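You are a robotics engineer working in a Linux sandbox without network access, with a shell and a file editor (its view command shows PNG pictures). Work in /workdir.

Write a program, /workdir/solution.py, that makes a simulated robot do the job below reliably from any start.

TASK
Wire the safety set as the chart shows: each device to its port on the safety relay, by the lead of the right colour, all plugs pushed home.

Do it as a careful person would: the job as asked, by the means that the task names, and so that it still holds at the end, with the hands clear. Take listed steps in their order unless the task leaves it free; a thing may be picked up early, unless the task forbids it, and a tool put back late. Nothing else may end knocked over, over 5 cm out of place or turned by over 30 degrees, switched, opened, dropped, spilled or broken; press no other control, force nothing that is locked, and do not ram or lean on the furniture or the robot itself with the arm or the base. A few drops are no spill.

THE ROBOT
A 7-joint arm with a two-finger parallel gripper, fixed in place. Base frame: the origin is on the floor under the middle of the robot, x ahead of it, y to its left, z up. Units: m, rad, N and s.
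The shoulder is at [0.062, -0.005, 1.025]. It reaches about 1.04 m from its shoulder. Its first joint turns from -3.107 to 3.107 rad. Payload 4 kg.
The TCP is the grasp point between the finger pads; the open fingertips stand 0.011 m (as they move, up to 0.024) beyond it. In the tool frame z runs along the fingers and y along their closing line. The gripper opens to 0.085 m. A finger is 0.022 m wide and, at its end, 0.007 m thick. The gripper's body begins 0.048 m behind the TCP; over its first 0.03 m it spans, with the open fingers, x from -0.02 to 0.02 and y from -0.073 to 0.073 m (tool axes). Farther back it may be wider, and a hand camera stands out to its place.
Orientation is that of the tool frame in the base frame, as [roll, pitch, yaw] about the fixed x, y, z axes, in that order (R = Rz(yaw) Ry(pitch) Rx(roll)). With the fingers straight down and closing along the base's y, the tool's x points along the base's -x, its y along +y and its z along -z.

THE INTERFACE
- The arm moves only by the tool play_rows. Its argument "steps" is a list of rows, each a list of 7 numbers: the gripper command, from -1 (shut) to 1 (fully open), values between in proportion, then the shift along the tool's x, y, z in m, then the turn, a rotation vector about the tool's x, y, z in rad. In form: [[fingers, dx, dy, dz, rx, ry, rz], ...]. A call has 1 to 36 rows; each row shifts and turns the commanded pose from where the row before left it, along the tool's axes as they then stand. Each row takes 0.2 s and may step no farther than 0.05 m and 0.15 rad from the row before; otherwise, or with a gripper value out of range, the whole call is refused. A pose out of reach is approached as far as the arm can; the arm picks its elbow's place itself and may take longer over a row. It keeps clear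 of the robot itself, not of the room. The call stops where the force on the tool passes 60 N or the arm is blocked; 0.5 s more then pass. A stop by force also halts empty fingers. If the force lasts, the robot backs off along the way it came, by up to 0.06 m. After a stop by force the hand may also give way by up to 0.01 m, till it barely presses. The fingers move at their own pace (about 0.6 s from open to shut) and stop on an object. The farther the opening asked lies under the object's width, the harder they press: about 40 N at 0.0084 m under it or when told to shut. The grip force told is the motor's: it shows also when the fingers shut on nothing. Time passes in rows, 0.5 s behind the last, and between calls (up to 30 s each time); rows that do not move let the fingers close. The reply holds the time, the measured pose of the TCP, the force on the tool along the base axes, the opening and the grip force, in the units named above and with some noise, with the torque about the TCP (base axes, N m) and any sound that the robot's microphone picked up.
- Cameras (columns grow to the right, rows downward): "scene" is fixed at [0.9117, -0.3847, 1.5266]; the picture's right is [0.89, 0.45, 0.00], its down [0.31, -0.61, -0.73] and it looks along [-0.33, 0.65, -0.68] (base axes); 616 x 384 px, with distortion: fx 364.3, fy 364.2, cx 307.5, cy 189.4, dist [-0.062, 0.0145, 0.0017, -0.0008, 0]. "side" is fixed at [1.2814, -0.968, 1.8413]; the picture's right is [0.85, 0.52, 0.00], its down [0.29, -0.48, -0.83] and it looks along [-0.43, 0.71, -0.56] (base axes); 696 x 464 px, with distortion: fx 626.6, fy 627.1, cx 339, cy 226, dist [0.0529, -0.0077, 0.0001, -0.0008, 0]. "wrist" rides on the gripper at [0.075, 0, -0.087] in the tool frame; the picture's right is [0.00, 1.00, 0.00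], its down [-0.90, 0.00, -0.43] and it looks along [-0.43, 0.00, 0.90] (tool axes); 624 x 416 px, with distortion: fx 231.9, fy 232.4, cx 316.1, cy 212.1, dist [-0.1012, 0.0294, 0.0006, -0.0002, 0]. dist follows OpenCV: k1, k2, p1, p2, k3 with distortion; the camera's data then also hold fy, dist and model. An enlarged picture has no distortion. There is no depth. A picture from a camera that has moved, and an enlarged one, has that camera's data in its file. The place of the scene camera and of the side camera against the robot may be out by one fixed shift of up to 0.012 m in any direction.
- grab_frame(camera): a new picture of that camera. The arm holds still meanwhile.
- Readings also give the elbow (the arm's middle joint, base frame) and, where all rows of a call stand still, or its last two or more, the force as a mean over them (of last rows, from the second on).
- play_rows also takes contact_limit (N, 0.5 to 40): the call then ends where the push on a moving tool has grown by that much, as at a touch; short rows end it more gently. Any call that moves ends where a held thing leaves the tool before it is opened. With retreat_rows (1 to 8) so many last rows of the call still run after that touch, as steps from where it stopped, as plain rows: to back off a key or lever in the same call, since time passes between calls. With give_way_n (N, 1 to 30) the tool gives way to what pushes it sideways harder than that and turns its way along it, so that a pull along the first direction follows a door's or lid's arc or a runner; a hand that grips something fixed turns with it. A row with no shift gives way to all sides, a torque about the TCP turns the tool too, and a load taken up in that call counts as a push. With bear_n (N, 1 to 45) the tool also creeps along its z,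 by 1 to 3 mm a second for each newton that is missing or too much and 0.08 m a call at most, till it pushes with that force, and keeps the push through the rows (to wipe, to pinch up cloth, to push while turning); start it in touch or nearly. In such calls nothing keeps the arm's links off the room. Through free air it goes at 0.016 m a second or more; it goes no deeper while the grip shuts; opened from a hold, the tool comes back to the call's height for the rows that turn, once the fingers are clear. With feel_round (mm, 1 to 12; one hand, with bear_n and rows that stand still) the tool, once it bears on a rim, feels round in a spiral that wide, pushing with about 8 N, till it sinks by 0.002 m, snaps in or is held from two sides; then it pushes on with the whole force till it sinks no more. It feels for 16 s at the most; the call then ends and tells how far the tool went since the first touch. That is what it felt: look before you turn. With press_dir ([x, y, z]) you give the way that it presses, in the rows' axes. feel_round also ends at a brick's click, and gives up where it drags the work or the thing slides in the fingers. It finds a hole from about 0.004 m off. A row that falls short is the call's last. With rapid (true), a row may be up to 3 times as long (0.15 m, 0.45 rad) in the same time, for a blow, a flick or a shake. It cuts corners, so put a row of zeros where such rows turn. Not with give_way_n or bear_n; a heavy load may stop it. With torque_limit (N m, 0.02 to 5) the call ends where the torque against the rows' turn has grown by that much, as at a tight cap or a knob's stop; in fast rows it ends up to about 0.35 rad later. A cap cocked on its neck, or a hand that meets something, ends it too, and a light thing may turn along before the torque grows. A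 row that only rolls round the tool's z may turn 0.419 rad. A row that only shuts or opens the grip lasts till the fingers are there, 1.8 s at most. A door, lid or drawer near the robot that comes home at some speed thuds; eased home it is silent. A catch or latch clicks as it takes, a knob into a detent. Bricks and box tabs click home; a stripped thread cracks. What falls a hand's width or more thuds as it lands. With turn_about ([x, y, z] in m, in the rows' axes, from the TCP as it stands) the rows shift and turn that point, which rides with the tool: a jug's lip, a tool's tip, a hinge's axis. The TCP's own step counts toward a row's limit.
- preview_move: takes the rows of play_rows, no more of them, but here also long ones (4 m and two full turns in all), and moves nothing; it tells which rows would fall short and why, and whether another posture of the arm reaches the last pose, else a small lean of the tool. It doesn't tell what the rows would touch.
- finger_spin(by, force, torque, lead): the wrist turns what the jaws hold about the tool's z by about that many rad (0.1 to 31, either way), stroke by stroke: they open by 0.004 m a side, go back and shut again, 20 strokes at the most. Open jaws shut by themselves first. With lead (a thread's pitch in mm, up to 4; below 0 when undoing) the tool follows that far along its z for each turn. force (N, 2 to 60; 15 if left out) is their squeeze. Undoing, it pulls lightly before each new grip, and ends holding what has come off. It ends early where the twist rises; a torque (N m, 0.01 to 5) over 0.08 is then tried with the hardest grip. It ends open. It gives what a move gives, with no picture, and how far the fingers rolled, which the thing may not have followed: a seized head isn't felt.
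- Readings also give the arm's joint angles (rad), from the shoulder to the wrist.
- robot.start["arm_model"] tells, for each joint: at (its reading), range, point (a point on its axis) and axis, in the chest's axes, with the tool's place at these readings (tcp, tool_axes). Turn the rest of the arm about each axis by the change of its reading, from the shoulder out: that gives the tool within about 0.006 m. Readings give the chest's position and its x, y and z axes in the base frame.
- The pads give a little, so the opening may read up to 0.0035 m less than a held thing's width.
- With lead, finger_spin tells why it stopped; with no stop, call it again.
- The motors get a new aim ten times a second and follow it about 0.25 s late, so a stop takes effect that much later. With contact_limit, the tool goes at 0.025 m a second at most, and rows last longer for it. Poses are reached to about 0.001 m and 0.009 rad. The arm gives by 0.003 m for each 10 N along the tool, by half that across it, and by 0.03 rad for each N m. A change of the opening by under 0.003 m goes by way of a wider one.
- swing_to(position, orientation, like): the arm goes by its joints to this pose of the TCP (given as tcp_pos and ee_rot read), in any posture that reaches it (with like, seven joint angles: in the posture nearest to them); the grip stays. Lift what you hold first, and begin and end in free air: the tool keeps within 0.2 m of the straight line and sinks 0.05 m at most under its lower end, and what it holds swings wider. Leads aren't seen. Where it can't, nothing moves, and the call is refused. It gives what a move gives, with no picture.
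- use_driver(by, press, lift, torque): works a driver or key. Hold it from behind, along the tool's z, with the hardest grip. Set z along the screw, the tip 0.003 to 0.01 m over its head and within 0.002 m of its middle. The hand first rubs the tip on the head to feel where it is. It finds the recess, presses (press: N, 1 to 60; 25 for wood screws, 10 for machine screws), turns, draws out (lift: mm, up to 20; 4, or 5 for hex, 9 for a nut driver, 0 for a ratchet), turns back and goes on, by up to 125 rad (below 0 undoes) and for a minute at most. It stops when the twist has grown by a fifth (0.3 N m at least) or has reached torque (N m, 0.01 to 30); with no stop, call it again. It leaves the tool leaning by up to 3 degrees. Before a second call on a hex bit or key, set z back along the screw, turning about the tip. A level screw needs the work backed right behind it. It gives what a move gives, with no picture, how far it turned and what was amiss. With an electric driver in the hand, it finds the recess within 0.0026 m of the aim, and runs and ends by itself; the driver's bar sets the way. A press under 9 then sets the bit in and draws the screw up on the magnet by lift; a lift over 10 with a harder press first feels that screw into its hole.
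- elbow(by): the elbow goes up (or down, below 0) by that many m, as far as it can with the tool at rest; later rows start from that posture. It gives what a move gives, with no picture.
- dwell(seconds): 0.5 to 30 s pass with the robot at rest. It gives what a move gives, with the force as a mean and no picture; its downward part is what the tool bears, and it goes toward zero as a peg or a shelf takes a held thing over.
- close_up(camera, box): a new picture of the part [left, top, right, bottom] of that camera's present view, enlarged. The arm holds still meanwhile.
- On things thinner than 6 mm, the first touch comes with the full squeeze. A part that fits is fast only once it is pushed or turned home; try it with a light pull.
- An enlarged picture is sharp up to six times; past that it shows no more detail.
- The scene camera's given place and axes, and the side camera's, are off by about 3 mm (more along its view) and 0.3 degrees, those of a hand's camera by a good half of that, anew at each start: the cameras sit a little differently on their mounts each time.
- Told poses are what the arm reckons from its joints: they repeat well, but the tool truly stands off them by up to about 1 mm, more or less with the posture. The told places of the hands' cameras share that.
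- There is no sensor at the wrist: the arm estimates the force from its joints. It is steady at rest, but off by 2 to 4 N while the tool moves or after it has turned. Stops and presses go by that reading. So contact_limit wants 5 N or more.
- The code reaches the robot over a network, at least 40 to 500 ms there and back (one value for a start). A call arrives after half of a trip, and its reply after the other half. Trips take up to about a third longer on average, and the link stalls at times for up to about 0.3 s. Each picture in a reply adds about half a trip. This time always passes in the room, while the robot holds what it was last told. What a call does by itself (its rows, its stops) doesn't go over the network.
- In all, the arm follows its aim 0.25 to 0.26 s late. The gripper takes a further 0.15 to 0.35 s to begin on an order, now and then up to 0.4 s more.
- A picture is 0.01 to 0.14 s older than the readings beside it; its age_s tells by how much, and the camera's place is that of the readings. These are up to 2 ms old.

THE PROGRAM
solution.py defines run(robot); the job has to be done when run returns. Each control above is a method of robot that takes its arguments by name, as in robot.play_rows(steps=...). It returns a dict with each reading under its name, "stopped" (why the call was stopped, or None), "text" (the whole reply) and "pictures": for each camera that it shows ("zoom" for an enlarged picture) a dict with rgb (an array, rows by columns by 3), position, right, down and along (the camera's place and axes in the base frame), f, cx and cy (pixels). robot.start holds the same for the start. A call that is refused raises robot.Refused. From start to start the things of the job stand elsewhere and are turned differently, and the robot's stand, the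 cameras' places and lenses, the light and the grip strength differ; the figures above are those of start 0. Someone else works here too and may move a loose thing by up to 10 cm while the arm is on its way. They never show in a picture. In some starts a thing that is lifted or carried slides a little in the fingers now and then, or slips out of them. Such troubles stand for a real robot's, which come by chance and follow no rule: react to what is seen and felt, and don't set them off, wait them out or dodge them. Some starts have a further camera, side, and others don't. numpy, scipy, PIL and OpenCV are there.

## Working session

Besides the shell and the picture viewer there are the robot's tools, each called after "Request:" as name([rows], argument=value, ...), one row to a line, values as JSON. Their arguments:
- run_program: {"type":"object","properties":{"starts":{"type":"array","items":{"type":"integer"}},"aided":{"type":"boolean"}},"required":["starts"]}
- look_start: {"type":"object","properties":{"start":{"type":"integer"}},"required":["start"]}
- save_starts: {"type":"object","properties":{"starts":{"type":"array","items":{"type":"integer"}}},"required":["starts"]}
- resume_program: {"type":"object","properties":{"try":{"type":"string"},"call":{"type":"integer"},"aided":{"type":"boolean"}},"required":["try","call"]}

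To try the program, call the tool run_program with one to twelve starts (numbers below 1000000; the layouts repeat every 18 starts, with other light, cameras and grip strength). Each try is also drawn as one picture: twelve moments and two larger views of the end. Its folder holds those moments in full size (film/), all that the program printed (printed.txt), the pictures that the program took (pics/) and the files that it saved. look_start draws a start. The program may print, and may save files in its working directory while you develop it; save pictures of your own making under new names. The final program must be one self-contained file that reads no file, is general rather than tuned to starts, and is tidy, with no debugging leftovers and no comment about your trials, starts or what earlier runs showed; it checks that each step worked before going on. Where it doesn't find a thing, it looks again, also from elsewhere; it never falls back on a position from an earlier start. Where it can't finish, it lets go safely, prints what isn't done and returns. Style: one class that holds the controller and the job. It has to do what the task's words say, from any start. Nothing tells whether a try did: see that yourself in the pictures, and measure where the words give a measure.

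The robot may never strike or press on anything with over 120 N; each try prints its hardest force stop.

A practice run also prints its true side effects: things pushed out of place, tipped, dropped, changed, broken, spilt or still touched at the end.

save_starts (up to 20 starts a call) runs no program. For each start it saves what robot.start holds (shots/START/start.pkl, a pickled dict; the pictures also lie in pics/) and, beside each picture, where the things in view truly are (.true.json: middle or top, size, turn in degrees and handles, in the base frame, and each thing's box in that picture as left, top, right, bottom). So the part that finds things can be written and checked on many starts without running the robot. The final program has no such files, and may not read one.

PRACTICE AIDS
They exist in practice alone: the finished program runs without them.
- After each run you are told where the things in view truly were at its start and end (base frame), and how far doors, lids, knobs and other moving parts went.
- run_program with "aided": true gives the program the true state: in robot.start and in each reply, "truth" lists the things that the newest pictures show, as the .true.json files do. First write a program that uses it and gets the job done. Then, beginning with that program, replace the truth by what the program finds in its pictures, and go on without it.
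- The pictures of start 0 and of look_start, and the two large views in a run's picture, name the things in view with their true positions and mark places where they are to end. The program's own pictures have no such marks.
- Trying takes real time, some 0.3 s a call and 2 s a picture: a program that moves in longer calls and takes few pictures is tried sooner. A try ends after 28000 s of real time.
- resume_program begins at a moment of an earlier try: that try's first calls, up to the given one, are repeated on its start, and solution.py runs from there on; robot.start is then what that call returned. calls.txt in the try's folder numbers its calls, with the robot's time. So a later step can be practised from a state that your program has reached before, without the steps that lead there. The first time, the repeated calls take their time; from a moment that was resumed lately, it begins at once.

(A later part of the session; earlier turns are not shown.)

Request:
run_program(starts=[496,497,498,499,500,502,503,504,505,506,507,508])

```text
start 496: the program ran to its end; ended at 1906 s after 986 calls; force stops 0; side effects: none; picture: runs/045_start496/film.png
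truly, at the start (base frame, m): yellow lead middle [0.588, 0.128, 0.743]; yellow plug middle [0.635, 0.23, 0.748], turned -39.0 degrees; yellow plug middle [0.678, 0.195, 0.748], turned -39.0 degrees; blue lead middle [0.18, 0.755, 0.743]; blue plug middle [0.272, 0.816, 0.748], turned -65.0 degrees; blue plug middle [0.295, 0.766, 0.748], turned -65.0 degrees; red lead middle [0.103, 0.596, 0.743]; red plug middle [0.146, 0.7, 0.748], turned -37.0 degrees; red plug middle [0.19, 0.667, 0.748], turned -37.0 degrees; orange lead middle [0.368, 0.332, 0.743]; orange plug middle [0.231, 0.472, 0.748], turned -141.0 degrees; orange plug middle [0.507, 0.194, 0.748], turned 50.0 degrees; green lead middle [0.701, 0.054, 0.743]; green plug middle [0.742, 0.16, 0.748], turned -36.0 degrees; green plug middle [0.787, 0.128, 0.748], turned -36.0 degrees
truly, at the end (base frame, m): yellow lead middle [0.213, 0.47, 0.763]; yellow plug middle [0.217, 0.606, 0.778], turned -45.0 degrees; yellow plug middle [0.342, 0.482, 0.778], turned -45.0 degrees; blue lead middle [0.258, 0.427, 0.759]; blue plug middle [0.267, 0.557, 0.778], turned -45.0 degrees; blue plug middle [0.393, 0.431, 0.778], turned -45.0 degrees; red lead middle [0.338, 0.397, 0.764]; red plug middle [0.317, 0.508, 0.778], turned 135.0 degrees; red plug middle [0.468, 0.356, 0.778], turned 136.0 degrees; orange lead middle [0.385, 0.314, 0.756]; orange plug middle [0.516, 0.308, 0.778], turned 134.0 degrees; orange plug middle [0.368, 0.457, 0.778], turned 135.0 degrees; green lead middle [0.975, 0.386, 0.743]; green plug middle [0.951, 0.534, 0.748], turned -5.0 degrees; green plug middle [1.124, 0.366, 0.748], turned -83.0 degrees; wiring chart middle [0.696, 0.549, 0.873], turned -37.0 degrees
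Not wired: green

start 497: the program ran to its end; ended at 1089 s after 499 calls; force stops 0; side effects: none; picture: runs/045_start497/film.png
truly, at the start (base frame, m): yellow lead middle [0.551, -0.477, 0.743]; yellow plug middle [0.666, -0.469, 0.748], turned -105.0 degrees; yellow plug middle [0.652, -0.522, 0.748], turned -105.0 degrees; blue lead middle [0.451, 0.354, 0.743]; blue plug middle [0.564, 0.339, 0.748], turned -111.0 degrees; blue plug middle [0.543, 0.288, 0.748], turned -111.0 degrees; red lead middle [0.58, 0.152, 0.743]; red plug middle [0.66, 0.227, 0.748], turned -55.0 degrees; red plug middle [0.691, 0.182, 0.748], turned -55.0 degrees; orange lead middle [0.377, -0.098, 0.743]; orange plug middle [0.39, 0.098, 0.748], turned 171.0 degrees; orange plug middle [0.368, -0.293, 0.748], turned 2.0 degrees; green lead middle [0.349, -0.611, 0.743]; green plug middle [0.454, -0.57, 0.748], turned -83.0 degrees; green plug middle [0.461, -0.625, 0.748], turned -83.0 degrees; wiring chart middle [0.792, -0.159, 0.873], turned -107.0 degrees
truly, at the end (base frame, m): yellow lead middle [0.384, -0.017, 0.761]; yellow plug middle [0.483, 0.075, 0.778], turned -90.0 degrees; yellow plug middle [0.483, -0.101, 0.778], turned -90.0 degrees; blue lead middle [0.384, -0.084, 0.758]; blue plug middle [0.483, 0.005, 0.778], turned -90.0 degrees; blue plug middle [0.483, -0.173, 0.778], turned -90.0 degrees; red lead middle [0.393, -0.173, 0.757]; red plug middle [0.483, -0.065, 0.778], turned -90.0 degrees; red plug middle [0.483, -0.279, 0.778], turned -90.0 degrees; orange lead middle [0.392, -0.242, 0.755]; orange plug middle [0.483, -0.347, 0.778], turned 90.0 degrees; orange plug middle [0.483, -0.137, 0.778], turned 90.0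 degrees; green lead middle [0.389, -0.31, 0.759]; green plug middle [0.483, -0.209, 0.778], turned -90.0 degrees; green plug middle [0.483, -0.415, 0.778], turned -90.0 degrees; wiring chart middle [0.792, -0.159, 0.873], turned -107.0 degrees
All leads are wired and pushed home.

start 498: the program ran to its end; ended at 753 s after 397 calls; force stops 0; side effects: none; picture: runs/045_start498/film.png
truly, at the start (base frame, m): yellow lead middle [0.624, 0.196, 0.743]; yellow plug middle [0.699, 0.281, 0.748], turned -56.0 degrees; yellow plug middle [0.73, 0.235, 0.748], turned -56.0 degrees; blue lead middle [-0.006, 0.674, 0.743]; blue plug middle [0.036, 0.779, 0.748], turned -36.0 degrees; blue plug middle [0.081, 0.747, 0.748], turned -36.0 degrees; red lead middle [0.192, 0.714, 0.743]; red plug middle [0.225, 0.823, 0.748], turned -31.0 degrees; red plug middle [0.272, 0.794, 0.748], turned -31.0 degrees; orange lead middle [0.3, 0.425, 0.743]; orange plug middle [0.193, 0.589, 0.748], turned -152.0 degrees; orange plug middle [0.41, 0.263, 0.748], turned 39.0 degrees; green lead middle [0.723, 0.093, 0.743]; green plug middle [0.772, 0.196, 0.748], turned -40.0 degrees; green plug middle [0.815, 0.161, 0.748], turned -40.0 degrees
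truly, at the end (base frame, m): yellow lead middle [0.211, 0.473, 0.761]; yellow plug middle [0.217, 0.607, 0.778], turned -45.0 degrees; yellow plug middle [0.342, 0.482, 0.778], turned -45.0 degrees; blue lead middle [0.262, 0.423, 0.758]; blue plug middle [0.267, 0.557, 0.778], turned -45.0 degrees; blue plug middle [0.393, 0.431, 0.778], turned -45.0 degrees; red lead middle [0.328, 0.367, 0.756]; red plug middle [0.317, 0.508, 0.778], turned -45.0 degrees; red plug middle [0.468, 0.356, 0.778], turned -45.0 degrees; orange lead middle [0.379, 0.317, 0.756]; orange plug middle [0.368, 0.457, 0.778], turned -45.0 degrees; orange plug middle [0.516, 0.308, 0.778], turned 136.0 degrees; green lead middle [0.424, 0.267, 0.759]; green plug middle [0.419, 0.406, 0.778], turned -45.0 degrees; green plug middle [0.564, 0.26, 0.778], turned -45.0 degrees; wiring chart middle [0.715, 0.562, 0.873], turned -28.0 degrees
All leads are wired and pushed home.

start 499: the program ran to its end; ended at 777 s after 398 calls; force stops 0; side effects: none; picture: runs/045_start499/film.png
truly, at the start (base frame, m): yellow lead middle [0.666, 0.196, 0.743]; yellow plug middle [0.752, 0.272, 0.748], turned -67.0 degrees; yellow plug middle [0.773, 0.222, 0.748], turned -67.0 degrees; blue lead middle [0.127, 0.766, 0.743]; blue plug middle [0.202, 0.851, 0.748], turned -56.0 degrees; blue plug middle [0.233, 0.805, 0.748], turned -56.0 degrees; red lead middle [0.151, 0.551, 0.743]; red plug middle [0.158, 0.664, 0.748], turned -18.0 degrees; red plug middle [0.211, 0.646, 0.748], turned -18.0 degrees; orange lead middle [0.311, 0.333, 0.743]; orange plug middle [0.149, 0.443, 0.748], turned -129.0 degrees; orange plug middle [0.474, 0.224, 0.748], turned 61.0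 degrees; green lead middle [0.686, -0.05, 0.743]; green plug middle [0.71, 0.061, 0.748], turned -27.0 degrees; green plug middle [0.76, 0.036, 0.748], turned -27.0 degrees; wiring chart middle [0.528, 0.609, 0.873], turned -48.0 degrees
truly, at the end (base frame, m): yellow lead middle [0.214, 0.4, 0.761]; yellow plug middle [0.218, 0.536, 0.778], turned -45.0 degrees; yellow plug middle [0.342, 0.412, 0.778], turned -45.0 degrees; blue lead middle [0.261, 0.354, 0.758]; blue plug middle [0.267, 0.486, 0.778], turned -45.0 degrees; blue plug middle [0.393, 0.361, 0.778], turned -45.0 degrees; red lead middle [0.328, 0.297, 0.757]; red plug middle [0.317, 0.437, 0.778], turned -45.0 degrees; red plug middle [0.468, 0.286, 0.778], turned -45.0 degrees; orange lead middle [0.378, 0.248, 0.756]; orange plug middle [0.368, 0.386, 0.778], turned 135.0 degrees; orange plug middle [0.516, 0.237, 0.778], turned -57.0 degrees; green lead middle [0.424, 0.197, 0.758]; green plug middle [0.419, 0.335, 0.778], turned -45.0 degrees; green plug middle [0.564, 0.189, 0.777], turned -45.0 degrees; wiring chart middle [0.528, 0.609, 0.873], turned -48.0 degrees
All leads are wired and pushed home.

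start 500: the program ran to its end; ended at 690 s after 377 calls; force stops 0; side effects: none; picture: runs/045_start500/film.png
truly, at the start (base frame, m): yellow lead middle [0.647, 0.049, 0.743]; yellow plug middle [0.692, 0.152, 0.748], turned -38.0 degrees; yellow plug middle [0.736, 0.118, 0.748], turned -38.0 degrees; blue lead middle [0.032, 0.653, 0.743]; blue plug middle [0.127, 0.715, 0.748], turned -71.0 degrees; blue plug middle [0.145, 0.662, 0.748], turned -71.0 degrees; red lead middle [0.151, 0.445, 0.743]; red plug middle [0.143, 0.558, 0.748], turned -10.0 degrees; red plug middle [0.197, 0.548, 0.748], turned -10.0 degrees; orange lead middle [0.307, 0.302, 0.743]; orange plug middle [0.143, 0.409, 0.748], turned -128.0 degrees; orange plug middle [0.472, 0.197, 0.748], turned 62.0 degrees; green lead middle [0.662, -0.109, 0.743]; green plug middle [0.685, 0.002, 0.748], turned -26.0 degrees; green plug middle [0.734, -0.023, 0.748], turned -26.0 degrees
truly, at the end (base frame, m): yellow lead middle [0.247, 0.367, 0.76]; yellow plug middle [0.253, 0.501, 0.778], turned -45.0 degrees; yellow plug middle [0.378, 0.376, 0.778], turned -45.0 degrees; blue lead middle [0.296, 0.318, 0.758]; blue plug middle [0.303, 0.451, 0.778], turned -45.0 degrees; blue plug middle [0.428, 0.325, 0.778], turned -45.0 degrees; red lead middle [0.363, 0.261, 0.757]; red plug middle [0.352, 0.402, 0.778], turned -45.0 degrees; red plug middle [0.503, 0.25, 0.778], turned -45.0 degrees; orange lead middle [0.415, 0.211, 0.756]; orange plug middle [0.403, 0.351, 0.778], turned -45.0 degrees; orange plug middle [0.552, 0.202, 0.778], turned 135.0 degrees; green lead middle [0.46, 0.161, 0.759]; green plug middle [0.454, 0.3, 0.778], turned -45.0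 degrees; green plug middle [0.6, 0.154, 0.778], turned -45.0 degrees; wiring chart middle [0.755, 0.423, 0.873], turned -58.0 degrees
All leads are wired and pushed home.

start 502: the program ran to its end; ended at 1197 s after 502 calls; force stops 0; side effects: none; picture: runs/045_start502/film.png
truly, at the start (base frame, m): yellow lead middle [0.634, -0.067, 0.745]; yellow plug middle [0.644, 0.046, 0.748], turned -19.0 degrees; yellow plug middle [0.696, 0.028, 0.748], turned -21.0 degrees; blue lead middle [0.137, 0.572, 0.743]; blue plug middle [0.147, 0.685, 0.748], turned -19.0 degrees; blue plug middle [0.199, 0.666, 0.748], turned -19.0 degrees; red lead middle [0.133, 0.435, 0.743]; red plug middle [0.189, 0.533, 0.748], turned -44.0 degrees; red plug middle [0.229, 0.494, 0.748], turned -44.0 degrees; orange lead middle [0.395, 0.251, 0.743]; orange plug middle [0.301, 0.423, 0.748], turned -156.0 degrees; orange plug middle [0.492, 0.081, 0.748], turned 34.0 degrees; green lead middle [0.725, -0.059, 0.743]; green plug middle [0.819, 0.005, 0.748], turned -70.0 degrees; green plug middle [0.838, -0.048, 0.748], turned -71.0 degrees; wiring chart middle [0.732, 0.416, 0.873], turned -54.0 degrees
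truly, at the end (base frame, m): yellow lead middle [0.282, 0.331, 0.763]; yellow plug middle [0.288, 0.465, 0.778], turned -45.0 degrees; yellow plug middle [0.413, 0.341, 0.778], turned -45.0 degrees; blue lead middle [0.334, 0.281, 0.762]; blue plug middle [0.464, 0.29, 0.778], turned 135.0 degrees; blue plug middle [0.338, 0.416, 0.778], turned 135.0 degrees; red lead middle [0.399, 0.226, 0.757]; red plug middle [0.387, 0.366, 0.778], turned -45.0 degrees; red plug middle [0.539, 0.215, 0.778], turned -45.0 degrees; orange lead middle [0.449, 0.185, 0.757]; orange plug middle [0.438, 0.315, 0.778], turned -44.0 degrees; orange plug middle [0.587, 0.167, 0.778], turned 136.0 degrees; green lead middle [0.495, 0.127, 0.762]; green plug middle [0.635, 0.119, 0.778], turned 135.0 degrees; green plug middle [0.489, 0.264, 0.778], turned 135.0 degrees; wiring chart middle [0.732, 0.416, 0.873], turned -54.0 degrees
All leads are wired and pushed home.

start 503: the program ran to its end; ended at 831 s after 363 calls; force stops 0; side effects: none; picture: runs/045_start503/film.png
truly, at the start (base frame, m): yellow lead middle [0.556, -0.387, 0.743]; yellow plug middle [0.669, -0.386, 0.748], turned -104.0 degrees; yellow plug middle [0.656, -0.439, 0.748], turned -104.0 degrees; blue lead middle [0.571, 0.364, 0.743]; blue plug middle [0.667, 0.423, 0.748], turned -73.0 degrees; blue plug middle [0.684, 0.37, 0.748], turned -73.0 degrees; red lead middle [0.577, 0.289, 0.743]; red plug middle [0.687, 0.317, 0.748], turned -90.0 degrees; red plug middle [0.686, 0.261, 0.748], turned -91.0 degrees; orange lead middle [0.386, -0.035, 0.743]; orange plug middle [0.445, 0.152, 0.748], turned 158.0 degrees; orange plug middle [0.33, -0.222, 0.748], turned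 -12.0 degrees; green lead middle [0.517, -0.5, 0.743]; green plug middle [0.624, -0.536, 0.748], turned -123.0 degrees; green plug middle [0.594, -0.582, 0.748], turned -123.0 degrees
truly, at the end (base frame, m): yellow lead middle [0.384, 0.084, 0.76]; yellow plug middle [0.483, 0.175, 0.778], turned -90.0 degrees; yellow plug middle [0.483, -0.001, 0.778], turned -90.0 degrees; blue lead middle [0.384, 0.016, 0.758]; blue plug middle [0.483, 0.105, 0.778], turned -90.0 degrees; blue plug middle [0.483, -0.073, 0.778], turned -90.0 degrees; red lead middle [0.392, -0.072, 0.757]; red plug middle [0.483, 0.035, 0.778], turned -90.0 degrees; red plug middle [0.483, -0.179, 0.778], turned -90.0 degrees; orange lead middle [0.392, -0.143, 0.756]; orange plug middle [0.483, -0.037, 0.778], turned -89.0 degrees; orange plug middle [0.483, -0.247, 0.778], turned 90.0 degrees; green lead middle [0.389, -0.21, 0.759]; green plug middle [0.483, -0.109, 0.778], turned -90.0 degrees; green plug middle [0.483, -0.315, 0.778], turned -90.0 degrees; wiring chart middle [0.789, -0.096, 0.873], turned -89.0 degrees
All leads are wired and pushed home.

start 504: the program ran to its end; ended at 1064 s after 482 calls; force stops 1, the hardest at 60 N; side effects: none; picture: runs/045_start504/film.png
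truly, at the start (base frame, m): yellow lead middle [0.587, 0.078, 0.743]; yellow plug middle [0.689, 0.126, 0.748], turned -79.0 degrees; yellow plug middle [0.7, 0.072, 0.748], turned -79.0 degrees; blue lead middle [0.224, 0.701, 0.743]; blue plug middle [0.29, 0.793, 0.748], turned -50.0 degrees; blue plug middle [0.326, 0.75, 0.748], turned -50.0 degrees; red lead middle [0.379, 0.609, 0.744]; red plug middle [0.45, 0.668, 0.748], turned -39.0 degrees; red plug middle [0.493, 0.632, 0.748], turned -39.0 degrees; orange lead middle [0.4, 0.344, 0.743]; orange plug middle [0.245, 0.464, 0.748], turned -133.0 degrees; orange plug middle [0.556, 0.226, 0.748], turned 58.0 degrees; green lead middle [0.851, -0.004, 0.743]; green plug middle [0.858, 0.109, 0.748], turned -18.0 degrees; green plug middle [0.91, 0.092, 0.748], turned -18.0 degrees
truly, at the end (base frame, m): yellow lead middle [0.317, 0.367, 0.761]; yellow plug middle [0.324, 0.501, 0.778], turned -45.0 degrees; yellow plug middle [0.448, 0.376, 0.778], turned -45.0 degrees; blue lead middle [0.367, 0.318, 0.758]; blue plug middle [0.373, 0.451, 0.778], turned -45.0 degrees; blue plug middle [0.499, 0.325, 0.778], turned -45.0 degrees; red lead middle [0.443, 0.291, 0.765]; red plug middle [0.574, 0.25, 0.778], turned -45.0 degrees; red plug middle [0.423, 0.402, 0.778], turned -45.0 degrees; orange lead middle [0.484, 0.212, 0.756]; orange plug middle [0.622, 0.202, 0.778], turned 134.0 degrees; orange plug middle [0.474, 0.351, 0.778], turned 135.0 degrees; green lead middle [0.529, 0.163, 0.759]; green plug middle [0.525, 0.3, 0.778], turned -45.0 degrees; green plug middle [0.67, 0.154, 0.778], turned -45.0 degrees; wiring chart middle [0.789, 0.442, 0.873], turned -36.0 degrees
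All leads are wired and pushed home.

start 505: the program ran to its end; ended at 906 s after 455 calls; force stops 0; side effects: none; picture: runs/045_start505/film.png
truly, at the start (base frame, m): yellow lead middle [0.418, -0.279, 0.743]; yellow plug middle [0.531, -0.274, 0.748], turned -102.0 degrees; yellow plug middle [0.519, -0.328, 0.748], turned -102.0 degrees; blue lead middle [0.38, 0.488, 0.743]; blue plug middle [0.493, 0.484, 0.748], turned -106.0 degrees; blue plug middle [0.478, 0.431, 0.748], turned -106.0 degrees; red lead middle [0.531, 0.398, 0.743]; red plug middle [0.644, 0.425, 0.748], turned -103.0 degrees; red plug middle [0.631, 0.371, 0.748], turned -103.0 degrees; orange lead middle [0.388, 0.097, 0.743]; orange plug middle [0.397, 0.293, 0.748], turned 172.0 degrees; orange plug middle [0.382, -0.098, 0.748], turned 3.0 degrees; green lead middle [0.445, -0.492, 0.743]; green plug middle [0.535, -0.423, 0.748], turned -67.0 degrees; green plug middle [0.557, -0.474, 0.748], turned -67.0 degrees; wiring chart middle [0.777, -0.079, 0.873], turned -94.0 degrees
truly, at the end (base frame, m): yellow lead middle [0.384, 0.186, 0.761]; yellow plug middle [0.483, 0.275, 0.778], turned -90.0 degrees; yellow plug middle [0.483, 0.099, 0.778], turned -90.0 degrees; blue lead middle [0.384, 0.116, 0.759]; blue plug middle [0.483, 0.205, 0.778], turned -90.0 degrees; blue plug middle [0.483, 0.027, 0.778], turned -90.0 degrees; red lead middle [0.392, 0.022, 0.759]; red plug middle [0.483, 0.135, 0.778], turned -90.0 degrees; red plug middle [0.483, -0.079, 0.778], turned -90.0 degrees; orange lead middle [0.392, -0.042, 0.756]; orange plug middle [0.483, -0.147, 0.778], turned 90.0 degrees; orange plug middle [0.483, 0.063, 0.778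], turned 90.0 degrees; green lead middle [0.388, -0.111, 0.76]; green plug middle [0.483, -0.009, 0.778], turned -90.0 degrees; green plug middle [0.483, -0.215, 0.778], turned -90.0 degrees; wiring chart middle [0.777, -0.079, 0.873], turned -94.0 degrees
All leads are wired and pushed home.

start 506: the program ran to its end; ended at 946 s after 470 calls; force stops 0; side effects: none; picture: runs/045_start506/film.png
truly, at the start (base frame, m): yellow lead middle [0.58, -0.416, 0.743]; yellow plug middle [0.678, -0.36, 0.748], turned -75.0 degrees; yellow plug middle [0.693, -0.414, 0.748], turned -75.0 degrees; blue lead middle [0.365, 0.387, 0.743]; blue plug middle [0.476, 0.41, 0.748], turned -92.0 degrees; blue plug middle [0.474, 0.355, 0.748], turned -92.0 degrees; red lead middle [0.56, 0.295, 0.743]; red plug middle [0.667, 0.329, 0.748], turned -87.0 degrees; red plug middle [0.67, 0.273, 0.748], turned -87.0 degrees; orange lead middle [0.387, -0.03, 0.743]; orange plug middle [0.39, 0.166, 0.748], turned 174.0 degrees; orange plug middle [0.387, -0.226, 0.748], turned 5.0 degrees; green lead middle [0.503, -0.485, 0.743]; green plug middle [0.617, -0.494, 0.748], turned -104.0 degrees; green plug middle [0.598, -0.545, 0.748], turned -111.0 degrees
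truly, at the end (base frame, m): yellow lead middle [0.384, 0.085, 0.76]; yellow plug middle [0.483, 0.175, 0.778], turned -90.0 degrees; yellow plug middle [0.483, -0.001, 0.778], turned -90.0 degrees; blue lead middle [0.385, 0.016, 0.758]; blue plug middle [0.483, 0.105, 0.778], turned -90.0 degrees; blue plug middle [0.483, -0.073, 0.778], turned -90.0 degrees; red lead middle [0.392, -0.072, 0.757]; red plug middle [0.483, 0.035, 0.778], turned -90.0 degrees; red plug middle [0.483, -0.179, 0.778], turned -90.0 degrees; orange lead middle [0.392, -0.142, 0.757]; orange plug middle [0.483, -0.037, 0.778], turned 89.0 degrees; orange plug middle [0.483, -0.247, 0.778], turned -90.0 degrees; green lead middle [0.389, -0.21, 0.76]; green plug middle [0.483, -0.109, 0.778], turned -90.0 degrees; green plug middle [0.483, -0.315, 0.778], turned -90.0 degrees; wiring chart middle [0.732, -0.019, 0.873], turned -89.0 degrees
All leads are wired and pushed home.

start 507: the program ran to its end; ended at 963 s after 487 calls; force stops 0; side effects: none; picture: runs/045_start507/film.png
truly, at the start (base frame, m): yellow lead middle [0.613, 0.039, 0.743]; yellow plug middle [0.667, 0.138, 0.748], turned -43.0 degrees; yellow plug middle [0.708, 0.1, 0.748], turned -43.0 degrees; blue lead middle [0.11, 0.664, 0.743]; blue plug middle [0.138, 0.773, 0.748], turned -28.0 degrees; blue plug middle [0.186, 0.747, 0.748], turned -28.0 degrees; red lead middle [0.288, 0.655, 0.743]; red plug middle [0.328, 0.761, 0.748], turned -35.0 degrees; red plug middle [0.373, 0.729, 0.748], turned -35.0 degrees; orange lead middle [0.444, 0.32, 0.743]; orange plug middle [0.302, 0.455, 0.748], turned -139.0 degrees; orange plug middle [0.587, 0.186, 0.748], turned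 52.0 degrees; green lead middle [0.889, 0.049, 0.743]; green plug middle [0.885, 0.162, 0.748], turned -12.0 degrees; green plug middle [0.939, 0.151, 0.748], turned -12.0 degrees
truly, at the end (base frame, m): yellow lead middle [0.282, 0.402, 0.761]; yellow plug middle [0.288, 0.536, 0.778], turned -45.0 degrees; yellow plug middle [0.413, 0.412, 0.778], turned -45.0 degrees; blue lead middle [0.331, 0.354, 0.758]; blue plug middle [0.338, 0.486, 0.778], turned -45.0 degrees; blue plug middle [0.464, 0.361, 0.778], turned -45.0 degrees; red lead middle [0.398, 0.298, 0.757]; red plug middle [0.388, 0.437, 0.778], turned -45.0 degrees; red plug middle [0.539, 0.286, 0.778], turned -45.0 degrees; orange lead middle [0.449, 0.247, 0.756]; orange plug middle [0.587, 0.238, 0.778], turned 135.0 degrees; orange plug middle [0.438, 0.386, 0.778], turned 135.0 degrees; green lead middle [0.494, 0.198, 0.759]; green plug middle [0.489, 0.335, 0.778], turned -44.0 degrees; green plug middle [0.635, 0.189, 0.778], turned -45.0 degrees; wiring chart middle [0.715, 0.536, 0.873], turned -36.0 degrees
All leads are wired and pushed home.

start 508: the program ran to its end; ended at 805 s after 405 calls; force stops 0; side effects: none; picture: runs/045_start508/film.png
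truly, at the start (base frame, m): yellow lead middle [0.571, -0.382, 0.743]; yellow plug middle [0.685, -0.381, 0.748], turned -107.0 degrees; yellow plug middle [0.669, -0.433, 0.748], turned -107.0 degrees; blue lead middle [0.402, 0.406, 0.743]; blue plug middle [0.515, 0.396, 0.748], turned -109.0 degrees; blue plug middle [0.497, 0.343, 0.748], turned -109.0 degrees; red lead middle [0.49, 0.282, 0.743]; red plug middle [0.587, 0.341, 0.748], turned -73.0 degrees; red plug middle [0.603, 0.288, 0.748], turned -73.0 degrees; orange lead middle [0.445, -0.023, 0.743]; orange plug middle [0.423, 0.172, 0.748], turned -179.0 degrees; orange plug middle [0.469, -0.217, 0.748], turned 12.0 degrees; green lead middle [0.552, -0.551, 0.743]; green plug middle [0.66, -0.516, 0.748], turned -86.0 degrees; green plug middle [0.664, -0.571, 0.748], turned -86.0 degrees
truly, at the end (base frame, m): yellow lead middle [0.384, 0.083, 0.762]; yellow plug middle [0.483, 0.175, 0.778], turned -90.0 degrees; yellow plug middle [0.483, -0.001, 0.778], turned -90.0 degrees; blue lead middle [0.384, 0.016, 0.759]; blue plug middle [0.483, 0.105, 0.778], turned -90.0 degrees; blue plug middle [0.483, -0.073, 0.778], turned -90.0 degrees; red lead middle [0.398, -0.083, 0.759]; red plug middle [0.483, 0.035, 0.778], turned -89.0 degrees; red plug middle [0.483, -0.179, 0.778], turned -90.0 degrees; orange lead middle [0.394, -0.134, 0.757]; orange plug middle [0.483, -0.037, 0.778], turned 89.0 degrees; orange plug middle [0.483, -0.247, 0.778], turned -93.0 degrees; green lead middle [0.389, -0.21, 0.76]; green plug middle [0.483, -0.109, 0.778], turned -90.0 degrees; green plug middle [0.483, -0.315, 0.778], turned -90.0 degrees
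All leads are wired and pushed home.
```

```bash
cd /workdir && cmp solution.py /tmp/final045.py && echo same; grep -iE "stop|force" runs/045_start504/calls.txt | head -5; head -3 runs/045_start504/calls.txt; cat runs/045_start*/printed.txt | sort | uniq -c
```

```text
same
1 1.8 s play_rows
2 6.5 s swing_to
3 16.6 s swing_to
     11 All leads are wired and pushed home.
      1 Not wired: green
```

View /workdir/runs/045_start496/film.png

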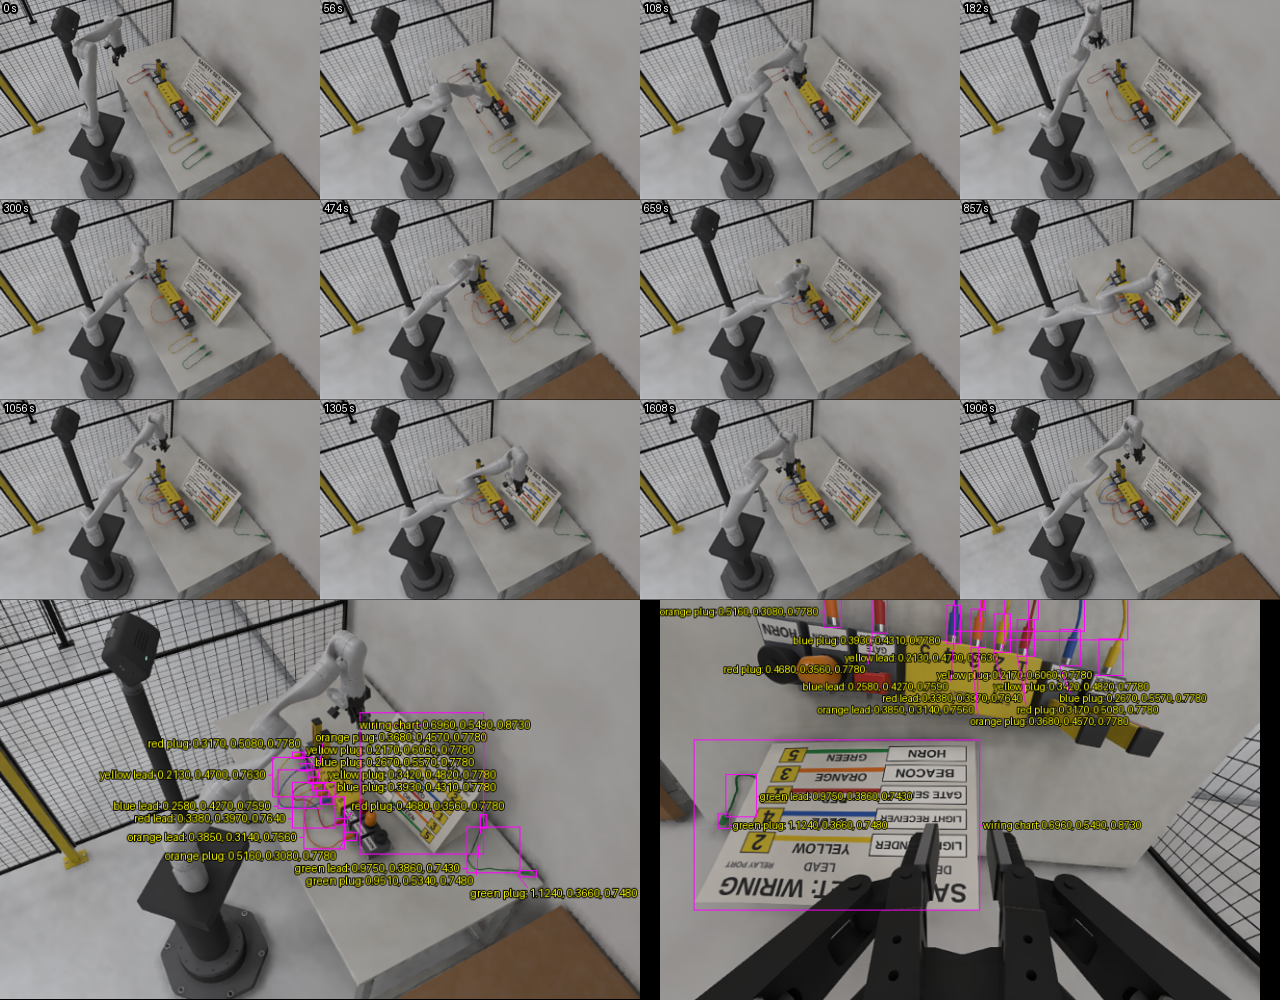

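View /workdir/runs/045_start504/film.png

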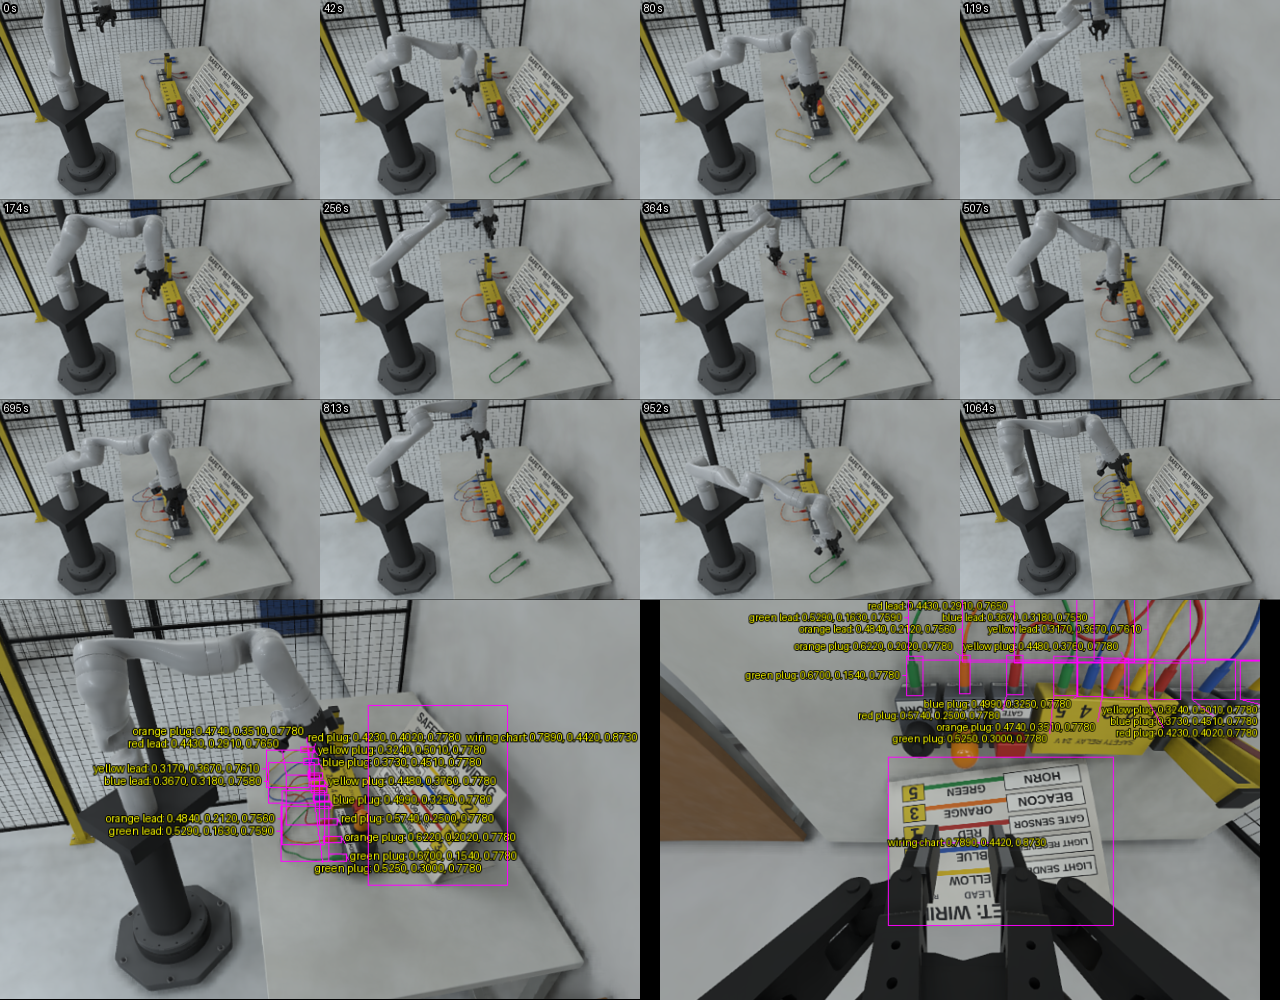

